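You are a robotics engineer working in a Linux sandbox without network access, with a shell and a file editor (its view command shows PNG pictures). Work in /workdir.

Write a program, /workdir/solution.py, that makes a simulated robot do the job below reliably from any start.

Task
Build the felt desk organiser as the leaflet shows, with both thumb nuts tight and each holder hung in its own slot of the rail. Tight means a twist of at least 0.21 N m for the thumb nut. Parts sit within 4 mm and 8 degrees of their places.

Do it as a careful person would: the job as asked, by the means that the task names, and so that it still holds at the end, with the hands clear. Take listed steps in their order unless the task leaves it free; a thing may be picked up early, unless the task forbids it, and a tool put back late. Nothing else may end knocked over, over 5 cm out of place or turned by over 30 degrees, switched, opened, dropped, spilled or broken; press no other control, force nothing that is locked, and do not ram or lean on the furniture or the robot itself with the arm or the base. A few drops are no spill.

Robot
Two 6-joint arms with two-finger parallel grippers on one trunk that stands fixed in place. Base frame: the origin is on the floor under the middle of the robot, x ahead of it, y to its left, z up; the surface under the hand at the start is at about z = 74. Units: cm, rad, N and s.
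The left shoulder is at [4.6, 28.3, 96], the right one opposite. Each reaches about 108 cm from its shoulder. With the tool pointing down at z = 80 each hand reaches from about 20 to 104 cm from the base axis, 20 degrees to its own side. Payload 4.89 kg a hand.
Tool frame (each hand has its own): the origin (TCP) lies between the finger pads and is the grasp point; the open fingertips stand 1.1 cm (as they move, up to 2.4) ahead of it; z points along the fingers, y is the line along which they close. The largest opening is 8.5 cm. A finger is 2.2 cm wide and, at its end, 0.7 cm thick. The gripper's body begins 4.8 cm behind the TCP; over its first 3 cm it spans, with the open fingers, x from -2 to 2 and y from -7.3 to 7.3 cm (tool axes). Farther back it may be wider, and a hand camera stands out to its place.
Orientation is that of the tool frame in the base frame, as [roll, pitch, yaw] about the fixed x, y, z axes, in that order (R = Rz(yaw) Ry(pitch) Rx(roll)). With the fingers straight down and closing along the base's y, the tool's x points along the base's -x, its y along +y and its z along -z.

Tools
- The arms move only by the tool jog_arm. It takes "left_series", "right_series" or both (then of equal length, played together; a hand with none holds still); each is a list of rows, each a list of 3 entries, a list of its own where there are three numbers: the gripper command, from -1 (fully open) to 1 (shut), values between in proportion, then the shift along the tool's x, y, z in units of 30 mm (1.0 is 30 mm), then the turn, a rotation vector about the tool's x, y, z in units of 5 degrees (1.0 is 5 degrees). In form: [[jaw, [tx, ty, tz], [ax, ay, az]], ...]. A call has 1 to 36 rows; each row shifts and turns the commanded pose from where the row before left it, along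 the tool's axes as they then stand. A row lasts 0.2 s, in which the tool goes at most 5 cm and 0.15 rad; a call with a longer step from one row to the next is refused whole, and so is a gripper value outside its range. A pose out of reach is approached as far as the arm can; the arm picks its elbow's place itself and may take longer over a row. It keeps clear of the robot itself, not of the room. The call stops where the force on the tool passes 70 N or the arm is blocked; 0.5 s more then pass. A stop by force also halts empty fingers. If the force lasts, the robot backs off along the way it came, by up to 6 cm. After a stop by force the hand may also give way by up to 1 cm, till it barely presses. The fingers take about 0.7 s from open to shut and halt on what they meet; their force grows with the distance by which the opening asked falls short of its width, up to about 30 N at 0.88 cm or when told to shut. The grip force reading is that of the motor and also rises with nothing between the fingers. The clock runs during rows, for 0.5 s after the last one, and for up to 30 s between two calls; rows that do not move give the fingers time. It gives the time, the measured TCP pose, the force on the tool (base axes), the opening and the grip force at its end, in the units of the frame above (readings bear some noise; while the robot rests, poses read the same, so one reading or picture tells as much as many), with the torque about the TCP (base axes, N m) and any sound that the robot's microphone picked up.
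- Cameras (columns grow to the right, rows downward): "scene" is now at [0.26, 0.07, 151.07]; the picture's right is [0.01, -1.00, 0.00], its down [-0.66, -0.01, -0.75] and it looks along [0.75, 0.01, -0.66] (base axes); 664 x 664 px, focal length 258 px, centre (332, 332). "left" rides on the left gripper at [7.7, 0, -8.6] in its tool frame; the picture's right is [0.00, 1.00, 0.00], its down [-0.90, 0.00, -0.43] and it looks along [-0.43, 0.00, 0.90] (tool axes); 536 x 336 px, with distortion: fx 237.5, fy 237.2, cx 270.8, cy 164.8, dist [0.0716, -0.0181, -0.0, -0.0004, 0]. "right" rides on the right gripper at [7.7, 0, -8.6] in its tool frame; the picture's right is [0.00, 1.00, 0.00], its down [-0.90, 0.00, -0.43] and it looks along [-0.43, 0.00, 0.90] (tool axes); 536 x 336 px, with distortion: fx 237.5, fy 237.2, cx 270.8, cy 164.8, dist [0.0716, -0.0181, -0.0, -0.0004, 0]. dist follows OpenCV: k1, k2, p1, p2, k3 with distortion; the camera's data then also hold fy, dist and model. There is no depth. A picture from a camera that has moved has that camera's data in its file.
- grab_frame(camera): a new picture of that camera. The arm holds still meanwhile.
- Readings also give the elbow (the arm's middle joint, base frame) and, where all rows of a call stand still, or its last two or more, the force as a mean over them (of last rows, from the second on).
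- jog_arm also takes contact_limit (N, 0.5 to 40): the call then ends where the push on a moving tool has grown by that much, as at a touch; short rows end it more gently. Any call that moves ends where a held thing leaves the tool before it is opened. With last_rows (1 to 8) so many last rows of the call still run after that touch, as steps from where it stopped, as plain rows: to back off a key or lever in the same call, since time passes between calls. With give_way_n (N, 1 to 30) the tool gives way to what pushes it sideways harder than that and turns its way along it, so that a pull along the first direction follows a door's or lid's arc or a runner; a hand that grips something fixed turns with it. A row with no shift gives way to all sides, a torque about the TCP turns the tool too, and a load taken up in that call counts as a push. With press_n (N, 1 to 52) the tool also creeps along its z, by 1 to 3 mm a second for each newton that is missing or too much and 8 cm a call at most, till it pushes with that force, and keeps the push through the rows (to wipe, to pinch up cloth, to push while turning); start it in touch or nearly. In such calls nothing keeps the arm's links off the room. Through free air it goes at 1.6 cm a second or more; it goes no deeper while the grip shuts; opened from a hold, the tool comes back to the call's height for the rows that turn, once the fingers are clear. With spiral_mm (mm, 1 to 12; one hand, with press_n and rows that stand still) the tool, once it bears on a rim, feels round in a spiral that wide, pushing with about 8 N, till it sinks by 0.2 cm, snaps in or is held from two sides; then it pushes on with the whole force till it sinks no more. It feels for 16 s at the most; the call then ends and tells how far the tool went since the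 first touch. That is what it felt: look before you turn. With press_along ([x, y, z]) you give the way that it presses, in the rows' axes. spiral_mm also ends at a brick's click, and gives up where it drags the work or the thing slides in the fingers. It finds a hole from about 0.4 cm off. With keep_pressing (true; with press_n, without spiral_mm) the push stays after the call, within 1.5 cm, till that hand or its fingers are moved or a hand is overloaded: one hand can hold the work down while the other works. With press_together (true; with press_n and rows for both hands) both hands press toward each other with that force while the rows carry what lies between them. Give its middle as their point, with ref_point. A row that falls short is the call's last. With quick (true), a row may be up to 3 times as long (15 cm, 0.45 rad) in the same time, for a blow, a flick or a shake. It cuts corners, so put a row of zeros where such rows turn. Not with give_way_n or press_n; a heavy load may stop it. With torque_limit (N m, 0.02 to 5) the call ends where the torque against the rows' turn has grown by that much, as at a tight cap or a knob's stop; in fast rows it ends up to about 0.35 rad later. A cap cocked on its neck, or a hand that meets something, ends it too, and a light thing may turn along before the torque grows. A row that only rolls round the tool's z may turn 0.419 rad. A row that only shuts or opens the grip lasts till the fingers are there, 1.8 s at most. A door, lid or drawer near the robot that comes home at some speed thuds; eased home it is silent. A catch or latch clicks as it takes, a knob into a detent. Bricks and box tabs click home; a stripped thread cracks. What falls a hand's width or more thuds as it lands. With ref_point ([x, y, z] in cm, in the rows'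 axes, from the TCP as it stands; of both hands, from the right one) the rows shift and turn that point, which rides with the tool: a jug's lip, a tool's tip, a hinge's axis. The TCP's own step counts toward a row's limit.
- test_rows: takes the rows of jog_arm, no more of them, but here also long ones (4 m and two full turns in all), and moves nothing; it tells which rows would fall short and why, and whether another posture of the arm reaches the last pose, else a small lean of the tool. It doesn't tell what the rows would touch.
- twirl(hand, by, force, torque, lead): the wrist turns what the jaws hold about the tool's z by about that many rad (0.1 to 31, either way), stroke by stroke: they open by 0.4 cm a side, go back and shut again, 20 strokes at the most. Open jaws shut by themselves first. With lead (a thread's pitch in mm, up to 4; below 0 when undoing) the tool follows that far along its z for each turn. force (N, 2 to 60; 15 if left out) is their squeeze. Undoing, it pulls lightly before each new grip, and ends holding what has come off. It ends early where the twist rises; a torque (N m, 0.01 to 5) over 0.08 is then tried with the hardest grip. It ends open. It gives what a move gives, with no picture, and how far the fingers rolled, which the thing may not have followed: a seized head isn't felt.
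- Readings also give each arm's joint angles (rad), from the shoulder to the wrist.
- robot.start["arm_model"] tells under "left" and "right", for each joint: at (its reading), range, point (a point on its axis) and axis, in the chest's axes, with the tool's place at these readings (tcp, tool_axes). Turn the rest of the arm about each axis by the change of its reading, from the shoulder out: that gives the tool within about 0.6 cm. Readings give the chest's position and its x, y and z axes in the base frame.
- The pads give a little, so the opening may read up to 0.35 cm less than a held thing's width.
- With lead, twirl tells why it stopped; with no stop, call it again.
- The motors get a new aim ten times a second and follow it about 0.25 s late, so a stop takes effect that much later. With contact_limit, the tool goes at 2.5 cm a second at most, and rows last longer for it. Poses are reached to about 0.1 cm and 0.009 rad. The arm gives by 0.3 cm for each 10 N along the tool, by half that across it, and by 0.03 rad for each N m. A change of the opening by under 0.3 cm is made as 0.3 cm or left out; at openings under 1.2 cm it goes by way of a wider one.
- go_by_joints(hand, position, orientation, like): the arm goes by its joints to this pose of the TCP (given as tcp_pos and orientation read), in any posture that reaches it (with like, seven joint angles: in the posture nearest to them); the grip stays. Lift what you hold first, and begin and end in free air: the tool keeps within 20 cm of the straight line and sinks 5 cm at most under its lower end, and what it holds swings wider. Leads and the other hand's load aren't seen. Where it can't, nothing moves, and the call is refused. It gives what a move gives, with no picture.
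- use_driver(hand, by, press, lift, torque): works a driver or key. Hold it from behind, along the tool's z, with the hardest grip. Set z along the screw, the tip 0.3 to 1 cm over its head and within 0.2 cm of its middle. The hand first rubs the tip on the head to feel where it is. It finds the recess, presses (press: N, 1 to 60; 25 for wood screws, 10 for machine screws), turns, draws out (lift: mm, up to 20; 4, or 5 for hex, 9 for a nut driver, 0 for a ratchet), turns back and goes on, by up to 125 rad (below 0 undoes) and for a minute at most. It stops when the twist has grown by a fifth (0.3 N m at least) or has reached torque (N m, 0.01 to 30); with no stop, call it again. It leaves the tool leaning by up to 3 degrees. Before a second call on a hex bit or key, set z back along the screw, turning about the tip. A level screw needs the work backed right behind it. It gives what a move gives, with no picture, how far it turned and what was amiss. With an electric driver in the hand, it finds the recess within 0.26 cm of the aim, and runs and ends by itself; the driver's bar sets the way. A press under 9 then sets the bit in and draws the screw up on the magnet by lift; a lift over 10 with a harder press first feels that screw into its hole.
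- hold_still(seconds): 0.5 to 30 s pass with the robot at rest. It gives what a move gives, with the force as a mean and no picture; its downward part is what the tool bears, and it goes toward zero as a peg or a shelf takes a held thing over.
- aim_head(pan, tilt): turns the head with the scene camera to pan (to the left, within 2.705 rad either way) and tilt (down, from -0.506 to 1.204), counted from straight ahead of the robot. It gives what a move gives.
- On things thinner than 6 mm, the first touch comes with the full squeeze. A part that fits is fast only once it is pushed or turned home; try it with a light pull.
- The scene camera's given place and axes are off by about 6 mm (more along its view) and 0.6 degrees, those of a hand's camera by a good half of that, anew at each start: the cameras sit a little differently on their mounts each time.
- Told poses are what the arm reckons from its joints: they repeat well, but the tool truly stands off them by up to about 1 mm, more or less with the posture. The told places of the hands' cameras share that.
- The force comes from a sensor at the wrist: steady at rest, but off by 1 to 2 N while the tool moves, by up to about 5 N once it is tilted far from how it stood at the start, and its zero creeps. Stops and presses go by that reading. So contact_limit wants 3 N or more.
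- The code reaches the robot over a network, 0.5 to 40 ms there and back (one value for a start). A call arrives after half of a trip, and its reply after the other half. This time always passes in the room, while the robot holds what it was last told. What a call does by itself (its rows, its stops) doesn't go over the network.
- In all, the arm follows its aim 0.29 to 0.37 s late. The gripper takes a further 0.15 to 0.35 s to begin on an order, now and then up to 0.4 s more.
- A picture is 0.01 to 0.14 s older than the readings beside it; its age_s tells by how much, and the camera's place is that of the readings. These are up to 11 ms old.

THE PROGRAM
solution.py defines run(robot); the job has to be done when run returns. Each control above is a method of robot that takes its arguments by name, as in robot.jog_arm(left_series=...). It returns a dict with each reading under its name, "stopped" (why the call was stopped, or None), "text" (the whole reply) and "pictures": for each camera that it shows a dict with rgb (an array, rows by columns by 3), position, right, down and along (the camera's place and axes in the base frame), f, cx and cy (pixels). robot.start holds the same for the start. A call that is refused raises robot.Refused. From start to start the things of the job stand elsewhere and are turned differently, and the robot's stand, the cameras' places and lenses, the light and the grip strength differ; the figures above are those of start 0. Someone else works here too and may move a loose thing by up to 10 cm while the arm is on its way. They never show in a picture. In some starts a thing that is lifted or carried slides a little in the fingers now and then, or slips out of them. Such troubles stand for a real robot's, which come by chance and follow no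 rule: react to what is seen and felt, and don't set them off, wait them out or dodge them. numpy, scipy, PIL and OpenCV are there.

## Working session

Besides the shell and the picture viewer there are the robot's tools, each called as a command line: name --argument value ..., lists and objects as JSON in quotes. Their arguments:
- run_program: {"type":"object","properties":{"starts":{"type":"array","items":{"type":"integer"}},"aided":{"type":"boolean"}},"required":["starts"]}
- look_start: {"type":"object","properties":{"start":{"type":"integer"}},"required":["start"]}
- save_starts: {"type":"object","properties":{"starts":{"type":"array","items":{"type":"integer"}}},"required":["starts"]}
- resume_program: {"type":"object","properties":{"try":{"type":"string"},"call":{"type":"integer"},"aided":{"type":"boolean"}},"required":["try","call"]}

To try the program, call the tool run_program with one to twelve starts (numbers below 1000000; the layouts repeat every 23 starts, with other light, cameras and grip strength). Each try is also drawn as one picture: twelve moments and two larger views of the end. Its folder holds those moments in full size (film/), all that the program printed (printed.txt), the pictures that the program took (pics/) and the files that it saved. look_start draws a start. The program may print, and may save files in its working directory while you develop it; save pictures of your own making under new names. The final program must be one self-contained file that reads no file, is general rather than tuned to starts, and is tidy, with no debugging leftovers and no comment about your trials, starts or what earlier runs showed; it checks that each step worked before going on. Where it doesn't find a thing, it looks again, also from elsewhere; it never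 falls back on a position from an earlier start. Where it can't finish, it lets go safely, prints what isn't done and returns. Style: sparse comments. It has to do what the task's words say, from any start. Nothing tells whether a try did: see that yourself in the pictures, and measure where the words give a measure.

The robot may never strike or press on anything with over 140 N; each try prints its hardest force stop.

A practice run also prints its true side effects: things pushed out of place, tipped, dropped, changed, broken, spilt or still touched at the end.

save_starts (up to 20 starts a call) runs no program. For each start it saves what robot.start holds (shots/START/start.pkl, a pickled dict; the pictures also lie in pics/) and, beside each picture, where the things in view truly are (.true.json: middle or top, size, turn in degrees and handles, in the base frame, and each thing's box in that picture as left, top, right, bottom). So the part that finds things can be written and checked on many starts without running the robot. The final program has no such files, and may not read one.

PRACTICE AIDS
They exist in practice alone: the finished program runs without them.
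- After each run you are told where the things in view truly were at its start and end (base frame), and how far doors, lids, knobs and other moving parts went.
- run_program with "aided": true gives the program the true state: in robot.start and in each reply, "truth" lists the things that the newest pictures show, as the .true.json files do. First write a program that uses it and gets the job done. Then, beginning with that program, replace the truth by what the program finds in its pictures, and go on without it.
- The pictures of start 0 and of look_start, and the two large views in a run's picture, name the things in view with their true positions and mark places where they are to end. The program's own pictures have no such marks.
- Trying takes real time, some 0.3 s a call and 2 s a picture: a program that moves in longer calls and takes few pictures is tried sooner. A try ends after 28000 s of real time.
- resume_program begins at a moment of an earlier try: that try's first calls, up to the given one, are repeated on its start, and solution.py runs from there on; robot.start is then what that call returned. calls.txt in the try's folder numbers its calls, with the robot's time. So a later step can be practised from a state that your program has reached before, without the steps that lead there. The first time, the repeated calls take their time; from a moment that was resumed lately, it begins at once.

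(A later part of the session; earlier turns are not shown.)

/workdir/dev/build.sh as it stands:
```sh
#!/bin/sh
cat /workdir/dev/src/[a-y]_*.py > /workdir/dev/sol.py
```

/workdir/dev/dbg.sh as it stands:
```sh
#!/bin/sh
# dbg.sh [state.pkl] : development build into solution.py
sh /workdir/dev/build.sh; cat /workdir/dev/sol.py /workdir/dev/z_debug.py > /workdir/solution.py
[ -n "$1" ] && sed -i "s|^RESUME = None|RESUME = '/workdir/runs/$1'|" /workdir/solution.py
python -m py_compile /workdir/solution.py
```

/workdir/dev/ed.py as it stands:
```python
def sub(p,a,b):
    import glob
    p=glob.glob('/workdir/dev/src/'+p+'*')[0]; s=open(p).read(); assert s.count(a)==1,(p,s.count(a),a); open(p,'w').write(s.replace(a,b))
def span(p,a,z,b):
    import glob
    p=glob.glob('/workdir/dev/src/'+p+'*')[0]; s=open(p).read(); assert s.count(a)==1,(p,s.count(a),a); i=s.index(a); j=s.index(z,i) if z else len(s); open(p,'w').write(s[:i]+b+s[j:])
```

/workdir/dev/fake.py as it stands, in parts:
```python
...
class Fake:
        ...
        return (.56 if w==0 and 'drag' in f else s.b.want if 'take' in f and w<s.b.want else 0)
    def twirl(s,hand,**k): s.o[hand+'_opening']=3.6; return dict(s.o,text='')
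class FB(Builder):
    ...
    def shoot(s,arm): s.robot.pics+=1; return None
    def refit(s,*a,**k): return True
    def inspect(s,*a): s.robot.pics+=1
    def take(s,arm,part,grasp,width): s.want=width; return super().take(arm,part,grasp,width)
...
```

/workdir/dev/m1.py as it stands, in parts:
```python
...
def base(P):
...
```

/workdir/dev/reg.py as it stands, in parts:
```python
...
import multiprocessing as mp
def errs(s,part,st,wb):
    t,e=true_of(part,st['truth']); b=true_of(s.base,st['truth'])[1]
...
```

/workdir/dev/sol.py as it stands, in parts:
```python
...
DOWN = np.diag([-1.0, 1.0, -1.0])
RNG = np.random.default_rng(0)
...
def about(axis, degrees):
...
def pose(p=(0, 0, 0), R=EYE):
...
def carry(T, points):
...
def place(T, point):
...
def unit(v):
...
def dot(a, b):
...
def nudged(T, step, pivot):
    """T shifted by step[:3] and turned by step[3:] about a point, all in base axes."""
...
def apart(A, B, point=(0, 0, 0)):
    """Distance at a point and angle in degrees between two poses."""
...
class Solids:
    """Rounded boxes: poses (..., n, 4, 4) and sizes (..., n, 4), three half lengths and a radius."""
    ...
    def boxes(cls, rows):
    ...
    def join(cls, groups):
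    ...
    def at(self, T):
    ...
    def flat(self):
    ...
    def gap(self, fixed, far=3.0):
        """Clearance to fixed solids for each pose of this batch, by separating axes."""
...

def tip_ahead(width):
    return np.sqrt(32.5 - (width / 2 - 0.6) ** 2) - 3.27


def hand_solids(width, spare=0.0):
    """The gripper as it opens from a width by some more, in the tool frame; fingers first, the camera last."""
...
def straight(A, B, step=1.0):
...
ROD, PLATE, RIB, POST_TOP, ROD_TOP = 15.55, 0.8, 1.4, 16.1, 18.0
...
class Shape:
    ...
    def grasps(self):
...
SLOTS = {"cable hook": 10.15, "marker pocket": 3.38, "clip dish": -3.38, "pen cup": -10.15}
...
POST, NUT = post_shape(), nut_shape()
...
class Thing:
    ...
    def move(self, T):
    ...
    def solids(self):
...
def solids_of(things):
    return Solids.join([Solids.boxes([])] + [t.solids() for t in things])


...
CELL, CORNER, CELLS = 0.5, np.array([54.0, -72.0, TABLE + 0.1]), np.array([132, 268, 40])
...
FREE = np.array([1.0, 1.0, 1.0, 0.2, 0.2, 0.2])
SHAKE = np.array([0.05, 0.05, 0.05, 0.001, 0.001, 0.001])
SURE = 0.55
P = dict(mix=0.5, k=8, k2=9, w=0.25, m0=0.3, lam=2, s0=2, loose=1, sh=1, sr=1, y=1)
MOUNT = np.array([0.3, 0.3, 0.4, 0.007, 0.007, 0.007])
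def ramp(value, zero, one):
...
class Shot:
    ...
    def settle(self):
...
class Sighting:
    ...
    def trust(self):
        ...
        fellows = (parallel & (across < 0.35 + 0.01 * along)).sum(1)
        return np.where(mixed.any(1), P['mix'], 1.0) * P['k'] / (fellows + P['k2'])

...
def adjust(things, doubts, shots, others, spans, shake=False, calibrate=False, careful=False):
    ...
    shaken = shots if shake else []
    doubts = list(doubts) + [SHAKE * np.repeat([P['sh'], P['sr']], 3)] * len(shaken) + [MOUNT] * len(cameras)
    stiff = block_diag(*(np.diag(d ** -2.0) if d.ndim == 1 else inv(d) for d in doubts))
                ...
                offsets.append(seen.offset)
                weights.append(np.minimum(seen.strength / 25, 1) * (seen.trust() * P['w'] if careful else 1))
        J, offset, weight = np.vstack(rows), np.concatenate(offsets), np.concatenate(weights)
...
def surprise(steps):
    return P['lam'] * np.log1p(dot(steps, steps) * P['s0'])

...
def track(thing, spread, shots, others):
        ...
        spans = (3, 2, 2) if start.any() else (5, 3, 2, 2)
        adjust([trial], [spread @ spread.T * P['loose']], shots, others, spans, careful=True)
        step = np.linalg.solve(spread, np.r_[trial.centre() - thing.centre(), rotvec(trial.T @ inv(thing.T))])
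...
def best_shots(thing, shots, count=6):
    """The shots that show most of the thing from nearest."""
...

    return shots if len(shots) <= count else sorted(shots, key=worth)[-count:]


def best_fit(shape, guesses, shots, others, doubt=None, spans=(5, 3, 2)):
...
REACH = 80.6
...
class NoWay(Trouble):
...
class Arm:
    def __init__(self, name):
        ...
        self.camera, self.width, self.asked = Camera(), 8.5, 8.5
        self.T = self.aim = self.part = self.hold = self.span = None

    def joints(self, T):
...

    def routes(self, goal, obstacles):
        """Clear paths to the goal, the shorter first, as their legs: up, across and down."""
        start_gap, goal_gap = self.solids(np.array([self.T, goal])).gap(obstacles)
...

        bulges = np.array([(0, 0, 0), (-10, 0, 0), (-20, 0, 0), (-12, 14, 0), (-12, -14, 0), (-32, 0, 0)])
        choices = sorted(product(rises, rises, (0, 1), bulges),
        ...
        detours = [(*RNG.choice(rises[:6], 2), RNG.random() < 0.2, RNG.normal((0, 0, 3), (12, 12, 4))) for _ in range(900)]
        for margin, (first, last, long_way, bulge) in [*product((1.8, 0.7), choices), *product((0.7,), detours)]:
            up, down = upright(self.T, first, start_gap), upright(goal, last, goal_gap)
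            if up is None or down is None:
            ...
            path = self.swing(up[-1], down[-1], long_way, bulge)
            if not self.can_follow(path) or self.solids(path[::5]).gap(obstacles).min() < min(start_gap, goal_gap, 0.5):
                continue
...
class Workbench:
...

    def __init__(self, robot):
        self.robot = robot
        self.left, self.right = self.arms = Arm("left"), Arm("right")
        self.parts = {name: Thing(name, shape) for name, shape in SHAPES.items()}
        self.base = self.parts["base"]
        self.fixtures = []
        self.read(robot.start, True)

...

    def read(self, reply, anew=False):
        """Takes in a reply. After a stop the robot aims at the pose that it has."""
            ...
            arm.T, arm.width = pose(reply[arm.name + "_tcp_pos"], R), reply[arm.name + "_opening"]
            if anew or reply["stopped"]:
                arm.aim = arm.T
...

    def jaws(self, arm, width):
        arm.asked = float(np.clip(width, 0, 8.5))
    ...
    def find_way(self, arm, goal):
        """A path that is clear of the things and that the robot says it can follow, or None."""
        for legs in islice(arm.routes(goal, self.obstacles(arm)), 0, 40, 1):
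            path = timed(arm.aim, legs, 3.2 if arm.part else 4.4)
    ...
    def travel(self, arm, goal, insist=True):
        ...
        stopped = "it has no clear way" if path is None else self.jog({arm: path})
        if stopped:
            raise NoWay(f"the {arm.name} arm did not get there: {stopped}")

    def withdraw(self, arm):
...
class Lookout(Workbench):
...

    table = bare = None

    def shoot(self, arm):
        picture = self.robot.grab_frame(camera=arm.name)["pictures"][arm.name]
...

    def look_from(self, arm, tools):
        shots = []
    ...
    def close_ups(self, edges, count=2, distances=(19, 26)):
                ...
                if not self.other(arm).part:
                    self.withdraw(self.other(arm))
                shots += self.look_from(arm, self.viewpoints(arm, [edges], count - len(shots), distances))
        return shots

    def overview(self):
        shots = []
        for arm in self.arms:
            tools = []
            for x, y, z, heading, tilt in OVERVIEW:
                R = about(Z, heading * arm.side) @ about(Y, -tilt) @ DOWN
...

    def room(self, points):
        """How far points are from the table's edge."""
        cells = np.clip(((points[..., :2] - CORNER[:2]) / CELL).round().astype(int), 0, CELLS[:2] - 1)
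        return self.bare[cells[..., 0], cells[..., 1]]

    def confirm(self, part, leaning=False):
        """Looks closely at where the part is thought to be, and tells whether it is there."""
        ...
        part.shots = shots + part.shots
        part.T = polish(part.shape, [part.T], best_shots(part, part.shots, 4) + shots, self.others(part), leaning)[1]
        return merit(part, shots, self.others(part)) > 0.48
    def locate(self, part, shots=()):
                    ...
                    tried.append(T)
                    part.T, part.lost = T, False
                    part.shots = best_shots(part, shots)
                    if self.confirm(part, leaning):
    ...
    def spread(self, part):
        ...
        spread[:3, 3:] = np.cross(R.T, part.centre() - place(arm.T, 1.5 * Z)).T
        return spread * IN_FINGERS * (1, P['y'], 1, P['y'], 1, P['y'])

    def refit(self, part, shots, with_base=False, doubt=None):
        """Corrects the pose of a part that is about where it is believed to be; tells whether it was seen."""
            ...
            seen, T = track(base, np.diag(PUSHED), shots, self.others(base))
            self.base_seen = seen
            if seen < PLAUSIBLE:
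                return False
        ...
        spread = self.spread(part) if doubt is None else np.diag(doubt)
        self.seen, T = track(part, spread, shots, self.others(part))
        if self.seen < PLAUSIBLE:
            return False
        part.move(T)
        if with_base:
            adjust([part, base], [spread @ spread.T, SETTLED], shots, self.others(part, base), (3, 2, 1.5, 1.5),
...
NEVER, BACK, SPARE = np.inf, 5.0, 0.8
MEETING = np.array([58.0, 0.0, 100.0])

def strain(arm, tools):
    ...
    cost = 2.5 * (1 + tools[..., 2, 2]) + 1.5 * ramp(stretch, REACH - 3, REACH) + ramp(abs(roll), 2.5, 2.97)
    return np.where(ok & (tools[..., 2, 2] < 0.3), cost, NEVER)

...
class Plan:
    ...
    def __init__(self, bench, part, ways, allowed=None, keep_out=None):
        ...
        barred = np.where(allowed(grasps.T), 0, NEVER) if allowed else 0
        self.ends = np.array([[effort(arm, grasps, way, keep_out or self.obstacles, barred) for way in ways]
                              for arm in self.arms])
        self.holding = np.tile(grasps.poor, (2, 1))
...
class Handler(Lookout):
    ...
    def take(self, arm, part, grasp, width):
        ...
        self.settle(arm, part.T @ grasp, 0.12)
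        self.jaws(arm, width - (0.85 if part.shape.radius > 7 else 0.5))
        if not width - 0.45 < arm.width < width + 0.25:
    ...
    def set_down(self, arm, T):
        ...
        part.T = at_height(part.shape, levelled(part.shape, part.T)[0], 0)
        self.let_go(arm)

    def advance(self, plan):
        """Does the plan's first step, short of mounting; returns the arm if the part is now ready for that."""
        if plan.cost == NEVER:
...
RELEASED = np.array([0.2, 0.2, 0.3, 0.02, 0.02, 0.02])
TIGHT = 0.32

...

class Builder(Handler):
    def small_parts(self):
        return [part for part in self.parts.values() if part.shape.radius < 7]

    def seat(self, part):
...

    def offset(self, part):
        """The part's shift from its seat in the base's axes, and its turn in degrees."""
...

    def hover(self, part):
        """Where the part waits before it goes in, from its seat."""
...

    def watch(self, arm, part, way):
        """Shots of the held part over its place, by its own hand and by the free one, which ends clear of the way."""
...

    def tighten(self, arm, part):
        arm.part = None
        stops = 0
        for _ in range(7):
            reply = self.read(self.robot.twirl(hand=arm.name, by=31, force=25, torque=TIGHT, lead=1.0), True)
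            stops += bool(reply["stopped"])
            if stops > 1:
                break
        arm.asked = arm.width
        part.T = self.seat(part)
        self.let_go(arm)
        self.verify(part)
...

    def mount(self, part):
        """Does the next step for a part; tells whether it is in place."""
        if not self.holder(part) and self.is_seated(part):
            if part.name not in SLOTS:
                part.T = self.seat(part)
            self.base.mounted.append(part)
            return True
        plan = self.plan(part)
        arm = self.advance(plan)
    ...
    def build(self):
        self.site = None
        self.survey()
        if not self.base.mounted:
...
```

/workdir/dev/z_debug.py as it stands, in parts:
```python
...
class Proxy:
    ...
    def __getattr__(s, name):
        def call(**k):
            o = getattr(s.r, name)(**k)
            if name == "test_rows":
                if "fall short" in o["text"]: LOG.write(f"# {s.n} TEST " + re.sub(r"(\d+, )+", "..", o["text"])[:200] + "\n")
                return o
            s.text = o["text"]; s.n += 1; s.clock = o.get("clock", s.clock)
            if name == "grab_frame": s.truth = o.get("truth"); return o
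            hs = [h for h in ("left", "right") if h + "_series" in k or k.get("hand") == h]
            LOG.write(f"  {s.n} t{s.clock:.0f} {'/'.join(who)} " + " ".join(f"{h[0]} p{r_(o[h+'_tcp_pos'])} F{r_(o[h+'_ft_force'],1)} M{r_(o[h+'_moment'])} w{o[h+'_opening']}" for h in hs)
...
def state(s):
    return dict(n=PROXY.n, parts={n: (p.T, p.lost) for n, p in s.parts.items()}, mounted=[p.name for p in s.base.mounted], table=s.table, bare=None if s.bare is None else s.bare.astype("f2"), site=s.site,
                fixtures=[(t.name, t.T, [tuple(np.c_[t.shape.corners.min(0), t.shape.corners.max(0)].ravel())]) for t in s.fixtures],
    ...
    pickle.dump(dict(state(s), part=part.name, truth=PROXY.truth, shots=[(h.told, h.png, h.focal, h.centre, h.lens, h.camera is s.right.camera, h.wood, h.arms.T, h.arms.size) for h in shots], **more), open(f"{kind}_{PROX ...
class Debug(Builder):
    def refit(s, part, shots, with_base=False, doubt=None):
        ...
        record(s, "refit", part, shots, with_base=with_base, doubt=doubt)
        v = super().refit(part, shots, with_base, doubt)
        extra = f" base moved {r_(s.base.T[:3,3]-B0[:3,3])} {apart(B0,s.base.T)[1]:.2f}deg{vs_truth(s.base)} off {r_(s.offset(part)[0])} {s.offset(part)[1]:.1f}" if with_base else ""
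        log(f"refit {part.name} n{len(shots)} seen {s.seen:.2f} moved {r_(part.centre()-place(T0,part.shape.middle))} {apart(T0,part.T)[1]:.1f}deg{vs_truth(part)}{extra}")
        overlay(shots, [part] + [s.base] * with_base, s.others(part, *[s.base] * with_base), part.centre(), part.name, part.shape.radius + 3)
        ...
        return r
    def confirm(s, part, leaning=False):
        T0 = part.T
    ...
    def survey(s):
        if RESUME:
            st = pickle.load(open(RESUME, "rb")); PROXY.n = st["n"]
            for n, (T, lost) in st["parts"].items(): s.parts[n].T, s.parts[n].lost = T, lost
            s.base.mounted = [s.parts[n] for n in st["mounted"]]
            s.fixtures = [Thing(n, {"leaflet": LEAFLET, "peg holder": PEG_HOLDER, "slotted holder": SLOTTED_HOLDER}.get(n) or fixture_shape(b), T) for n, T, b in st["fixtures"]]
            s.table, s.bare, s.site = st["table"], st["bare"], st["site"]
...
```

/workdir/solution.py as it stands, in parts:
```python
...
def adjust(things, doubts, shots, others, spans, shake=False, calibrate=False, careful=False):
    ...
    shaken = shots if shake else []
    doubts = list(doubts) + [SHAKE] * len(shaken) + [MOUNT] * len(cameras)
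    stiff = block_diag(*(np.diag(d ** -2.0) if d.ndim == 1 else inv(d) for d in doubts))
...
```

```bash
cd /workdir/dev; export OMP_NUM_THREADS=1 OPENBLAS_NUM_THREADS=1; python - <<'E'
from ed import *
span('c_','P = dict(','MOUNT =','')
sub('c_',"[SHAKE * np.repeat([P['sh'], P['sr']], 3)] * len(shaken)",'[SHAKE] * len(shaken)')
sub('e_',"return spread * IN_FINGERS * (1, P['y'], 1, P['y'], 1, P['y'])",'return spread * IN_FINGERS')
sub('c_',"P['mix'], 1.0) * P['k'] / (fellows + P['k2'])",'0.5, 1.0) * 8 / (fellows + 9)')
sub('c_',"seen.trust() * P['w'] if","0.25 * seen.trust() if")
sub('c_',"P['m0']","0.3")
sub('c_',"P['lam'] * np.log1p(dot(steps, steps) * P['s0'])","2 * np.log1p(2 * dot(steps, steps))")
sub('c_'," * P['loose']","")
sub('c_',"SHAKE = np.array([0.05, 0.05, 0.05, 0.001, 0.001, 0.001])","SHAKE = np.array([0.06, 0.06, 0.06, 0.0015, 0.0015, 0.0015])")

# looking
span('e_','    def look_from(self','    def overview(','''    def look_from(self, arm, T, insist=True):
        """A list with the shot from a tool pose, empty if the arm cannot get there."""
        if arm.asked < 8 and (arm.links(arm.T) + hand_solids(8.5).at(arm.T)).gap(self.obstacles(arm)) > 1:
            self.jaws(arm, 8.5)
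        try:
            self.travel(arm, T, insist)
        except NoWay:
            return []
        return [self.shoot(arm)]

    def viewpoints(self, arm, target, distances, keep_out):
        """The free tool poses from which the arm's camera looks at a point."""
        heading, dip, distance, roll = np.array(list(product(range(0, 360, 15), (10, 22, 35, 50, 65, 82), distances,
                                                             (0, 180)))).T
        R = about(Z, heading) @ about(Y, dip - 64.5) @ DOWN @ CAMERA[:3, :3] @ about(Z, roll)
        tools = pose(target - R[:, :, 2] * distance[:, None], R @ about(X, -9)) @ inv(CAMERA)
        stretch, roll, ok = arm.posture(tools)
        tools = tools[ok & (stretch < REACH - 1) & (abs(roll) < 2.7) & (tools[:, 2, 2] < -0.3)]
        return tools[(arm.links(tools) + hand_solids(8.5).at(tools)).gap(self.obstacles(arm) + keep_out) > 2.2]

    def look_around(self, arm, edge_sets, count, distances=(19, 26), keep_out=NOTHING):
        """Shots by one arm from the places that together show the edge sets best."""
        tools = self.viewpoints(arm, edge_sets[0][:, :3].mean(0), distances, keep_out)
        gain = insight(tools @ CAMERA, edge_sets, solids_of(self.things()) + self.other(arm).solids(loaded=False))
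        shots, known = [], 1e-5 * EYE
        for _ in range(count + 5):
            if len(shots) == count or not len(tools):
                break
            distance, angle = apart(tools, arm.T)
            doubt = np.einsum("nii,i->n", inv(known + gain + 2e-4 * (count - len(shots) > 1) * EYE), (1, 1, 0.6))
            best = np.argmin(doubt * (1 + distance / 250 + angle / 500))
            shot = self.look_from(arm, tools[best], False)
            shots, known = shots + shot, known + gain[best] * len(shot)
            distance, angle = apart(tools, tools[best])
            fresh = (distance > 7) | (angle > 90) & (not shot)
            tools, gain = tools[fresh], gain[fresh]
        return shots

    def close_ups(self, edges, count=2, distances=(19, 26)):
        """Shots of some edges by the free arm that is nearest to them, or else by the other."""
        shots = []
        for arm in sorted(self.arms, key=lambda a: norm(a.shoulder - edges[:, :3].mean(0))):
            if not arm.part and len(shots) < count:
                if not self.other(arm).part:
                    self.withdraw(self.other(arm))
                shots += self.look_around(arm, [edges], count - len(shots), distances)
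        return shots

''')
span('e_','            tools = []\n            for x, y, z, heading','        return shots\n\n    def others','''            self.withdraw(self.other(arm))
            for x, y, z, heading, tilt in OVERVIEW:
                R = about(Z, heading * arm.side) @ about(Y, -tilt) @ DOWN
                shots += self.look_from(arm, arm.pulled_in(pose((x, arm.side * (y + 4) - 4, z) - R @ CAMERA[:3, 3], R)))
''')
sub('a_','''def tip_ahead(''','''NOTHING = Solids.boxes([])


def tip_ahead(''')
sub('b_','Solids.join([Solids.boxes([])] +','Solids.join([NOTHING] +')
sub('e_',"            self.base_seen = seen\n","")
sub('e_',"""        self.seen, T = track(part, spread, shots, self.others(part))
        if self.seen < PLAUSIBLE:""","""        seen, T = track(part, spread, shots, self.others(part))
        if seen < PLAUSIBLE:""")

# motion
sub('d_',"        self.T = self.aim = self.part = self.hold = self.span = None\n","        self.T = self.aim = self.load = self.part = self.hold = self.span = None\n        self.shunned = []\n")
sub('d_',"""            if anew or reply["stopped"]:""","""            arm.load = np.r_[reply[arm.name + "_ft_force"], reply[arm.name + "_moment"]]
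            if anew or reply["stopped"]:""")
sub('d_',"""    def jaws(self""","""    def feel(self, arm):
        \"\"\"The steady force and moment on the hand.\"\"\"
        self.read(self.robot.hold_still(seconds=1.0))
        return arm.load

    def jaws(self""")
sub('d_',"islice(arm.routes(goal, self.obstacles(arm)), 0, 40, 1)","islice(arm.routes(goal, self.obstacles(arm), self.room), 40)")
sub('d_','''    def routes(self, goal, obstacles):
        """Clear paths to the goal, the shorter first, as their legs: up, across and down."""''','''    def routes(self, goal, obstacles, room):
        """Clear paths to the goal as their legs: up, across and down. Short ones that carry over the table lead."""''')
sub('d_','''        for margin, (first, last, long_way, bulge) in [*product((1.8, 0.7), choices), *product((0.7,), detours)]:
''','''        passes = [(1.8, 4, choices), (0.9, 4, choices), (0.9, 4, detours[:150])] * bool(self.part)
        passes += [(1.8, 0, choices), (0.7, 0, choices), (0.7, 0, detours)]
        for margin, inland, (first, last, long_way, bulge) in ((*p[:2], c) for p in passes for c in p[2]):
''')
sub('d_','''            if not self.can_follow(path) or self.solids(path[::5])''','''            if inland:
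                border = room(place(path @ self.hold, self.part.shape.middle))
                if border.min() < min(inland, border[0] - 1, border[-1] - 1):
                    continue
            if not self.can_follow(path) or self.solids(path[::5])''')
sub('d_','''(-12, -14, 0), (-32, 0, 0)])''','''(-12, -14, 0), (-32, 0, 0),
                           (6, 0, 0)])''')
span('e_','    def room(self','    def confirm(','')
sub('e_',"    table = bare = None\n\n","")
sub('d_',"        self.fixtures = []\n","        self.fixtures, self.table, self.bare = [], None, None\n")
sub('d_','''    def read(self''','''    def room(self, points):
        """How far points are from the table's edge."""
        cells = np.clip(((points[..., :2] - CORNER[:2]) / CELL).round().astype(int), 0, CELLS[:2] - 1)
        return self.bare[cells[..., 0], cells[..., 1]]

    def read(self''')
sub('d_','''        if stopped:
            raise NoWay(f"the {arm.name} arm''','''        if stopped:
            arm.shunned += [goal] * insist
            raise NoWay(f"the {arm.name} arm''')
sub('f_','''    return np.where(ok & (tools''','''    for T in arm.shunned:
        cost += 4 * (norm(tools[..., :3, 3] - T[:3, 3], axis=-1) < 11) * ramp(dot(tools[..., :3, :3], T[:3, :3]).sum(-1), 2.6, 3)
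    return np.where(ok & (tools''')
sub('f_',"width - (0.85 if part.shape.radius > 7 else 0.5)","width - 0.85")
sub('f_',"MEETING = np.array([58.0, 0.0, 100.0])","MEETING = np.array([66.0, 0.0, 100.0])")

# building
span('g_','    def watch(self','    def tighten(','''    def watch(self, arm, part, count, keep_out=NOTHING):
        """Shots of where the part meets the frame, by the free hand from around it and by the part's own hand."""
        observer, reach = self.other(arm), 6 if part.shape.radius > 12 else 0
        corners = carry(part.T, part.shape.corners)
        entry = self.base.T[2, 3] + (11 if part.name in SLOTS else SEATS[part.name][1])
        spot = place(part.T, part.shape.middle)
        if reach:
            spot = min(carry(part.T, part.shape.middle + np.outer((-14, 14), X)), key=lambda p: norm(p - observer.shoulder))
        spot[2] = np.clip(entry, corners[:, 2].min(), corners[:, 2].max())
        edge_sets = [edges[norm(edges[:, :3] - spot, axis=1) < radius]
                     for edges, radius in ((part.edges(), 6), (self.base.edges(), 8))]
        return self.look_around(observer, edge_sets, count, (19, 26, 34), keep_out) + [self.shoot(arm)]

    def glance(self):
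        return [self.shoot(arm) for arm in self.arms if not arm.is_home()]

    def lower(self, arm, goal, pace, limit):
        """Lowers the held part, yielding to chamfers that push it aside; tells whether it got there."""
        rest = arm.load
        for _ in range(5):
            height = arm.T[2, 3]
            if not self.glide(arm, goal, pace, contact_limit=limit):
                return True
            push = (self.feel(arm) - rest)[:3]
            if norm(push[:2]) < 0.5 * push[2] and arm.T[2, 3] > height - 0.3:
                break
            aside = 0.07 * ramp(norm(push[:2]), 0.5, 3) * unit(push * (1, 1, 0))
            goal = pose(aside) @ goal
            self.glide(arm, pose(aside + 0.04 * Z) @ arm.T)
        return False

    def enter(self, arm, part, tool):
        """Gets the held part started on its rod or in its slot; into the grooves it goes one end first."""
        rise = self.rise(part)
        shifts = [pose(RNG.normal(size=3) * (0.05, 0.05, 0) * min(self.misses, 2) + (rise + 0.4) * Z)]
        if part.name in GROOVED:
            corner = np.array([14.4, 0, POST_TOP + 0.4])
            shifts[0] = nudged(shifts[0], np.array([-0.35, 0, 0, 0, 0.04, 0]), corner)
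        self.settle(arm, tool(shifts[0]), 0.07, place(inv(tool(pose())) @ self.seat(part), (0, 0, 0)))
        rest = self.feel(arm)
        if not self.lower(arm, tool(pose(-1.1 * Z) @ shifts[0]), 0.12, 4):
            return False
        if part.name in GROOVED:
            self.glide(arm, tool(pose((0.45, 0, -1.1)) @ shifts[0]), 0.12, contact_limit=5)
            if not self.lower(arm, tool(pose((0.1, 0, rise - 0.7))), 0.06, 5):
                return False
        return part.shape.radius < 12 or abs((self.feel(arm) - rest)[3:] @ self.base.T[:3, 1]) < 0.17

    def insert(self, arm, part, seat):
        """Brings the held part to its seat, given in the base's frame, and lets go of it once it is seen there."""
        hover, observer = pose(self.hover(part)), self.other(arm)

        def tool(shift):
            return self.base.T @ shift @ seat @ inv(arm.hold)

        def give_up(why):
            self.misses += 1
            self.glide(arm, pose((tool(hover)[2, 3] - arm.T[2, 3]) * Z) @ arm.T, 0.5, contact_limit=20)
            raise Trouble(f"the {part.name} {why}")

        if not self.is_engaged(part):
            if abs(self.offset(part)[0][:2]).max() > 2:
                self.lift(arm)
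            for _ in range(3):
                self.travel(arm, tool(hover))
                if not self.refit(part, self.watch(arm, part, 2), True):
                    self.recover_view(arm, part)
                if norm(carry(tool(hover) @ arm.hold - part.T, part.shape.corners), axis=1).max() < 0.8:
                    break
            if observer.solids().gap(arm.solids(straight(arm.T, tool(pose()), 3)).flat()) < 2:
                self.withdraw(observer)
            self.glide(arm, tool(hover), 0.6)
            if not self.enter(arm, part, tool) and part.shape is not NUT:
                give_up("did not go in")
        if part.shape is NUT:
            self.tighten(arm, part)
        else:
            aside = self.offset(part)[0] * (part.name not in GROOVED, 1, 0) * 0.5
            if self.offset(part)[0][2] > 1:
                self.lower(arm, tool(pose(aside + 0.5 * Z)), 0.5, 9)
            self.glide(arm, pose((tool(pose())[2, 3] - arm.T[2, 3] - 0.3) * Z) @ arm.T, 0.15, contact_limit=7)
        shots = self.watch(arm, part, 1, arm.solids(arm.T @ pose(-BACK * Z), False))
        if arm.part and not (self.refit(part, shots, True) and self.is_engaged(part) and self.offset(part)[1] < 9):
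            give_up("did not go down")
        self.let_go(arm)
        if not self.refit(part, self.glance(), True, RELEASED):
            raise Lost(part, "is not to be seen in its place")

    def recover_view(self, arm, part):
        raise Trouble(f"the {part.name} cannot be made out in the hand")

''')
span('g_','''        self.let_go(arm)
        self.verify(part)

    def verify''','    def mount(','\n')
sub('g_','TIGHT = 0.32','GROOVED = ("wide panel", "rail", "narrow panel")\nTIGHT = 0.32')
sub('g_','''            self.base.mounted.append(part)
''','''            self.base.mounted.append(part)
            self.misses, self.left.shunned, self.right.shunned = 0, [], []
''')
sub('g_','class Builder(Handler):\n','class Builder(Handler):\n    site, misses = None, 0\n\n')
sub('g_','        self.site = None\n        self.survey()','        self.survey()')
s=open('z_debug.py').read()
s=s.replace('''        v = super().refit(part, shots, with_base, doubt)
''','''        SEEN.clear()
        v = super().refit(part, shots, with_base, doubt)
''').replace("seen {s.seen:.2f}","seen {r_(SEEN)}").replace('class Debug(Builder):','''SEEN, _track = [], track
def track(*a):
    r = _track(*a); SEEN.append(r[0]); return r
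class Debug(Builder):''').replace('''if "fall short" in o["text"]: LOG.write(f"# {s.n} TEST " + re.sub(r"(\\d+, )+", "..", o["text"])[:200] + "\\n")''','''if "fall short" in o["text"]: LOG.write(f"  {s.n} TEST " + re.sub(r"(\\d+, )+", "..", o["text"])[:200] + "\\n")''')
s=s.replace('''hs = [h for h in ("left", "right") if h + "_series" in k or k.get("hand") == h]''','''hs = [h for h in ("left", "right") if h + "_series" in k or k.get("hand") == h or name == "hold_still" and o[h + "_opening"] < 8]''')
open('z_debug.py','w').write(s)
s=open('reg.py').read()
s=s.replace("def errs(","SEEN=[0]; _t=sol.track\ndef _tr(*a):\n    r=_t(*a); SEEN[0]=r[0]; return r\nsol.track=_tr\ndef errs(").replace("s.seen","SEEN[0]")
open('reg.py','w').write(s)
s=open('fake.py').read()
s=s.replace("    def twirl(s,hand,**k): s.o[hand+'_opening']=3.6; return dict(s.o,text='')","    def twirl(s,hand,**k): s.o[hand+'_opening']=3.6; return dict(s.o,text='',stopped='x')\n    def test_rows(s,**k): return {'text':'every row is in reach'}\n    def hold_still(s,**k): s.t+=1; return dict(s.o)")
s=s.replace("    def refit(s,*a,**k): return True\n","    def refit(s,part,shots,wb=False,doubt=None):\n        if doubt is RELEASED: part.T=s.seat(part)\n        return True\n    def watch(s,arm,part,n,*a):\n        r=super().watch(arm,part,n,*a)\n        if len(r)<=n: s.steps.append(f'VIEWS{len(r)-1}/{n}')\n        return r\n")
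open('fake.py','w').write(s)
E
grep -n "test_rows" /workdir/runs/017_start0/calls.txt | head -3; sed -n 1,4p /workdir/runs/017_start0/calls.txt | cut -c1-200; sh build.sh; python reg.py '015*/refit_*' q; python fake.py 0 4
```

```text
180:180 382.7 s test_rows
182:182 387.0 s test_rows
183:183 387.1 s test_rows
1 2.3 s jog_arm
2 4.4 s jog_arm
3 4.4 s grab_frame
4 6.1 s jog_arm
base,held (0, 0) 58 rms  0.07  0.08  0.11  0.03  0.00 mean -0.00 -0.00 -0.02 -0.00  0.00 big 6
base,held (1, 1) 42 rms  0.08  0.09  0.10  0.08  0.10 mean -0.02 -0.01  0.04 -0.02  0.09 big 0
base,held (1, 0) 13 rms  0.12  0.05  0.14  0.05  0.11 mean -0.04  0.01 -0.04  0.04  0.10 big 0
base,held (0, 1) 8 rms  0.03  0.08  0.12  0.06  0.00 mean  0.00  0.06  0.08 -0.01  0.00 big 0
cpu 0.11
0 ok nut:lSET6.4 DRAG[90.0, -4.0]->[81.0, -1.0],8 post:r2.8 post:r2.8 panel:l1.1 rail:l1.9 panel:l0.7 bar:l1.9 nut:l1.9 nut:r1.9 hook:l2.1 pocket:l1.0 dish:l2.3 cup:r2.3 | calls 270 t 740 pics 127 cpu 23
4 ok cup:rSET5.8 dish:rSET6.0 pocket:lSET5.4 hook:rSET6.8 DRAG[97.0, -5.0]->[78.0, -4.0],16 post:r2.4 post:r1.5 panel:l1.3 rail:l1.4 panel:l0.7 bar:l2.0 nut:rSET7.3 nut:l1.9 nut:r1.9 hook:r2.1 pocket:l0.9 dish:r2.0 cup:r2.3 | calls 319 t 843 pics 139 cpu 28
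```

```bash
cd /workdir/dev; export OMP_NUM_THREADS=1 OPENBLAS_NUM_THREADS=1; python - <<'E'
from ed import *
span('g_','    def offset(self','    def hover(','''    def offset(self, part, points=None):
        """How far points of the part, or else its middle, are from their seat in the base's axes; and its turn."""
        turned, seat = part.T @ part.shape.twins, self.seat(part)
        angles = apart(turned, seat)[1]
        points = part.shape.middle[None] if points is None else np.array(points, float)
        shifts = (carry(turned[angles.argmin()], points) - carry(seat, points)) @ self.base.T[:3, :3]
        return shifts.squeeze(), angles.min()

    def is_seated(self, part):
        shift, angle = self.offset(part)
        return norm(shift) < 0.38 and angle < (1.5 if part.shape.radius > 12 else 12 if part.shape is NUT else 7.5)

    def is_engaged(self, part):
        """Whether the part is already on its rod, in its grooves or in its slot."""
        if part.name in SLOTS:
            points = [(x, 0.6, 11 - FEET[part.name]) for x in (-1, 1)]
        else:
            points = [(-14, 0, 0), (14, 0, 0)] if part.shape.radius > 12 else [(0, 0, 0), (0, 0, 2)]
        shifts, angle = self.offset(part, points)
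        return (norm(shifts[:, :2], axis=1).max() < 0.5 and shifts[:, 2].min() > -0.5
                and shifts[:, 2].max() < self.rise(part) - 0.2 and (angle < 15 or part.shape is POST))

''')
sub('g_','''            if not self.enter(arm, part, tool) and part.shape is not NUT:
''','''            if not (self.enter(arm, part, tool) or part.shape is NUT and self.is_engaged(part)):
''')
sub('g_',' and self.is_engaged(part) and self.offset(part)[1] < 9)',' and self.is_engaged(part))')
sub('g_','''                    self.recover_view(arm, part)
''','''                    self.misses += 1
                    if self.misses % 3 == 0:
                        self.put_aside(arm)
                    raise Trouble(f"the {part.name} cannot be made out in the hand")
''')
span('g_','    def recover_view','    def mount(','''    def tighten(self, arm, part):
        arm.part, stops = None, 0
        for _ in range(7):
            reply = self.read(self.robot.twirl(hand=arm.name, by=31, force=25, torque=TIGHT, lead=1.0), True)
            stops += "torque" in (reply["stopped"] or "")
            if stops > 1:
                self.tight.add(part)
                break
        arm.asked, part.T = arm.width, self.seat(part)

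''')
sub('g_','''        if not self.holder(part) and self.is_seated(part):''','''        if not self.holder(part) and self.is_seated(part) and (part.shape is not NUT or part in self.tight):''')
sub('g_','''    site, misses = None, 0
''','''    def __init__(self, robot):
        super().__init__(robot)
        self.site, self.tight = None, set()
''')
sub('d_',"self.fixtures, self.table, self.bare = [], None, None","self.fixtures, self.table, self.bare, self.misses = [], None, None, 0")
sub('e_',"""        shots, known = [], 1e-5 * EYE
""","""        gain *= np.exp(RNG.normal(size=(len(gain), 1, 1)) * 0.3 * min(self.misses, 2))
        shots, known = [], 1e-5 * EYE
""")
span('e_','    def refit(self',None,'''    def follow(self, thing, spread, shots):
        """Moves the thing's pose to where the shots show it, near its last place; tells whether they do."""
        seen, T = track(thing, spread, shots, self.others(thing))
        if seen < 0.45 and len(shots) > 1:
            farther = track(thing, 3 * spread, shots, self.others(thing))
            seen, T = farther if farther[0] > seen + 0.08 else (seen, T)
        if seen > PLAUSIBLE:
            thing.move(T)
        return seen > PLAUSIBLE

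    def refit(self, part, shots, with_base=False, doubt=None):
        """Corrects the pose of a part that is about where it is believed to be; tells whether it was seen."""
        arm, base, before = self.holder(part), self.base, self.base.T
        if with_base and not self.follow(base, np.diag(PUSHED), shots):
            raise Lost(base, "is not where it was")
        if not arm:
            part.move(base.T @ inv(before) @ part.T)
        spread = self.spread(part) if doubt is None else np.diag(doubt)
        if not self.follow(part, spread, shots):
            return False
        if with_base:
            adjust([part, base], [spread @ spread.T, SETTLED], shots, self.others(part, base), (3, 2, 1.5, 1.5),
                   shake=True, careful=True)
        if arm:
            arm.hold = inv(arm.T) @ part.T
        return True
''')
sub('e_',"        part.T = polish(part.shape, [part.T], best_shots(part, part.shots, 4) + shots, self.others(part), leaning)[1]","        part.move(polish(part.shape, [part.T], best_shots(part, part.shots, 4) + shots, self.others(part), leaning)[1])")
sub('e_',"""                    part.T, part.lost = T, False
                    part.shots = best_shots(part, shots)""","""                    part.move(T)
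                    part.lost, part.shots = False, best_shots(part, shots)""")
sub('f_','''    def advance(self''','''    def put_aside(self, arm):
        """Sets the held part down anywhere, to be looked for afresh."""
        part = arm.part
        self.advance(Plan(self, part, [], keep_out=NOTHING))
        part.lost = True

    def advance(self''')
sub('f_','''        self.ends = np.array([[effort(arm, grasps, way, keep_out or self.obstacles, barred) for way in ways]
                              for arm in self.arms])''','''        self.ends = np.array([[effort(arm, grasps, way, keep_out or self.obstacles, barred) for way in ways]
                              or [np.zeros(len(grasps.T))] for arm in self.arms])''')
s=open('z_debug.py').read()
s=s.replace('''            if name == "test_rows":
''','''            if name == "test_rows":
                s.n += 1
''')
s=s.replace('site=s.site,','site=s.site, tight=[p.name for p in s.tight],').replace('''            s.base.mounted = [s.parts[n] for n in st["mounted"]]
''','''            s.base.mounted = [s.parts[n] for n in st["mounted"]]; s.tight = {s.parts[n] for n in st.get("tight", ["first nut", "second nut"])}
''')
open('z_debug.py','w').write(s)
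E
sh build.sh; python reg.py '015*/refit_*' q p; python fake.py 0 ; sed -n 380,386p /workdir/runs/015_start4/calls.txt; grep "^  38[0-3] " /workdir/runs/015_start4/log.txt | cut -c1-80; sh dbg.sh 015_start4/st_0384.pkl
```

```text
base,held (0, 0) 58 rms  0.07  0.08  0.11  0.03  0.00 mean -0.00 -0.00 -0.02 -0.00  0.00 big 6
base,held (1, 1) 42 rms  0.09  0.09  0.11  0.09  0.10 mean -0.02 -0.01  0.03 -0.02  0.09 big 1
base,held (1, 0) 13 rms  0.12  0.05  0.14  0.05  0.11 mean -0.04  0.01 -0.04  0.04  0.10 big 0
base,held (0, 1) 8 rms  0.03  0.08  0.12  0.06  0.00 mean  0.00  0.06  0.08 -0.01  0.00 big 0
slide 41 right 40 refused 0 wrong 1
turn 41 right 39 refused 0 wrong 2
base 41 right 41 refused 0 wrong 0
cpu 0.11
0 FAIL too many attempts nut:lSET6.4 DRAG[90.0, -4.0]->[81.0, -1.0],8 post:r2.8 post:r2.8 panel:l1.1 rail:l1.9 panel:l0.7 bar:l1.9 nut:l1.9 nut:l2.0 nut:l2.0 nut:l2.0 nut:l2.0 nut:l2.0 nut:l2.0 nut:l2.0 nut:l2.0 nut:l2.0 nut:l2.0 nut:l2.0 nut:l2.0 nut:l2.0 nut:l2.0 nut:l2.0 | calls 313 t 767 pics 172 cpu 19
380 959.1 s jog_arm
381 961.6 s jog_arm
382 1026.7 s twirl
383 1093.2 s twirl
384 1131.2 s twirl
385 1144.4 s twirl
386 1145.5 s jog_arm
  380 t1144 <module>/insert/tighten r p[77.47, -18.72, 94.23] F[-0.5, 0.3, -0.8]
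  381 t1146 tighten/let_go/jaws r p[77.47, -18.72, 94.23] F[-0.1, 0.4, -0.9] M[-
  382 t1148 let_go/back_off/glide r p[77.41, -18.74, 99.19] F[-0.5, 0.7, -1.2] M
```

```bash
cd /workdir/dev; sed -i "s/stopped='x'/stopped='torque'/" fake.py; sed -n 387,390p /workdir/runs/015_start4/calls.txt
```

```text
387 1147.8 s jog_arm
388 1147.8 s grab_frame
389 1147.8 s grab_frame
390 1153.1 s jog_arm
```

resume_program --try "015_start4" --call 387 --aided true

```text
start 4: the program ran to its end; ended at 1153 s after 2 calls; force stops 0; side effects: none; picture: runs/018_start4/film.png
truly, at the start (base frame, cm): organiser base middle [95.5, -5.5, 83.0], turned -78.0 degrees; grooved post middle [91.2, -31.0, 83.4], turned -78.0 degrees; grooved post middle [92.6, -37.3, 83.4], turned -78.0 degrees; wide felt panel middle [87.8, 31.3, 78.4], turned -1.0 degrees; narrow felt panel middle [87.7, 26.8, 77.3], turned -1.0 degrees; slotted rail middle [87.6, 21.9, 76.0], turned -1.0 degrees; top bar middle [87.6, 16.1, 74.5], turned -1.0 degrees; pen cup middle [74.8, -5.4, 77.7], turned -114.0 degrees; clip dish middle [79.8, 9.3, 75.6], turned -45.0 degrees; marker pocket middle [72.8, 8.8, 76.7], turned -91.0 degrees; cable hook middle [82.6, -8.7, 76.5], turned -167.0 degrees; thumb nut middle [80.9, -40.1, 74.8], turned -32.0 degrees; thumb nut middle [75.5, -25.0, 74.8], turned 4.0 degrees; slotted holder middle [87.7, 26.8, 75.1], turned -91.0 degrees
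truly, at the end (base frame, cm): organiser base middle [74.9, -3.4, 83.0], turned -87.0 degrees; grooved post middle [77.4, -18.4, 82.5], turned 93.0 degrees; grooved post middle [75.9, 11.8, 82.5], turned -87.0 degrees; wide felt panel middle [76.7, -3.4, 79.1], turned 93.0 degrees; narrow felt panel middle [76.6, -3.4, 87.6], turned 93.0 degrees; slotted rail middle [76.3, -3.3, 83.9], turned -87.0 degrees; top bar middle [76.7, -3.3, 90.7], turned 93.0 degrees; pen cup middle [72.0, -48.1, 77.7], turned 0.0 degrees; clip dish middle [69.6, 29.4, 75.6], turned -90.0 degrees; marker pocket middle [70.7, -34.5, 76.7], turned -30.0 degrees; cable hook middle [82.9, -31.8, 76.5], turned -60.0 degrees; thumb nut middle [77.5, -18.8, 92.0], turned -36.0 degrees; thumb nut middle [75.9, 12.2, 92.0], turned 177.0 degrees; peg holder middle [91.8, -34.0, 76.0], turned -78.0 degrees
thdraw(self.other(arm))
    ~~~~~~~~~~~~~^^^^^^^^^^^^^^^^^
  File "solution.py", line 1219, in withdraw
    self.travel(arm, arm.home)
    ~~~~~~~~~~~^^^^^^^^^^^^^^^
  File "solution.py", line 1213, in travel
    stopped = "it has no clear way" if path is None else self.jog({arm: path})
                                                         ~~~~~~~~^^^^^^^^^^^^^
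  File "solution.py", line 2103, in jog
    r = super().jog(paths, **k)
  File "solution.py", line 1169, in jog
    reply = self.robot.jog_arm(**{arm.name + "_series": arm.rows(p) for arm, p in pieces.items()}, **limits)
  File "solution.py", line 2052, in call
    LOG.write(f"  {s.n} t{s.clock:.0f} {'/'.join(who)} " + " ".join(f"{h[0]} p{r_(o[h+'_tcp_pos'])} F{r_(o[h+'_ft_force'],1)} M{r_(o[h+'_moment'])} w{o[h+'_opening']}" for h in hs)
                                                 ^^^
NameError: name 'who' is not defined

calls 386 clock 1153 wall 5 cpu 0
```

```bash
cd /workdir/dev; python - <<'E'
s=open('z_debug.py').read()
s=s.replace('''            hs = [h for h in''','''            who = [f.name for f in traceback.extract_stack()[:-1] if f.name not in ("jog", "call", "persist", "build", "run", "w", "advance", "mount", "<module>", "glide")][-2:]
            hs = [h for h in''')
s=s.replace('PROXY.n = st["n"]','PROXY.n = 0')
open('z_debug.py','w').write(s)
E
sh dbg.sh 015_start4/st_0384.pkl
```

```text
(no output)
```

resume_program --try "015_start4" --call 387 --aided true

```text
start 4: the program ran to its end; ended at 1437 s after 399 calls; force stops 0; side effects: none; picture: runs/019_start4/film.png
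truly, at the start (base frame, cm): organiser base middle [95.5, -5.5, 83.0], turned -78.0 degrees; grooved post middle [91.2, -31.0, 83.4], turned -78.0 degrees; grooved post middle [92.6, -37.3, 83.4], turned -78.0 degrees; wide felt panel middle [87.8, 31.3, 78.4], turned -1.0 degrees; narrow felt panel middle [87.7, 26.8, 77.3], turned -1.0 degrees; slotted rail middle [87.6, 21.9, 76.0], turned -1.0 degrees; top bar middle [87.6, 16.1, 74.5], turned -1.0 degrees; pen cup middle [74.8, -5.4, 77.7], turned -114.0 degrees; clip dish middle [79.8, 9.3, 75.6], turned -45.0 degrees; marker pocket middle [72.8, 8.8, 76.7], turned -91.0 degrees; cable hook middle [82.6, -8.7, 76.5], turned -167.0 degrees; thumb nut middle [80.9, -40.1, 74.8], turned -32.0 degrees; thumb nut middle [75.5, -25.0, 74.8], turned 4.0 degrees; slotted holder middle [87.7, 26.8, 75.1], turned -91.0 degrees
truly, at the end (base frame, cm): organiser base middle [74.9, -3.4, 83.0], turned -87.0 degrees; grooved post middle [77.4, -18.4, 82.5], turned 93.0 degrees; grooved post middle [75.9, 11.8, 82.5], turned -87.0 degrees; wide felt panel middle [76.7, -3.4, 78.9], turned 93.0 degrees; narrow felt panel middle [76.6, -3.4, 87.3], turned 93.0 degrees; slotted rail middle [76.3, -3.3, 83.5], turned -87.0 degrees; top bar middle [76.7, -3.3, 90.7], turned 93.0 degrees; pen cup middle [73.3, 6.7, 81.1], turned -87.0 degrees; clip dish middle [73.6, 0.0, 83.3], turned -87.0 degrees; marker pocket middle [74.6, -6.7, 82.2], turned -87.0 degrees; cable hook middle [74.6, -13.5, 82.4], turned -87.0 degrees; thumb nut middle [77.5, -18.8, 92.0], turned -36.0 degrees; thumb nut middle [75.9, 12.2, 92.0], turned 177.0 degrees
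calls 399 clock 1437 wall 643 cpu 26
```

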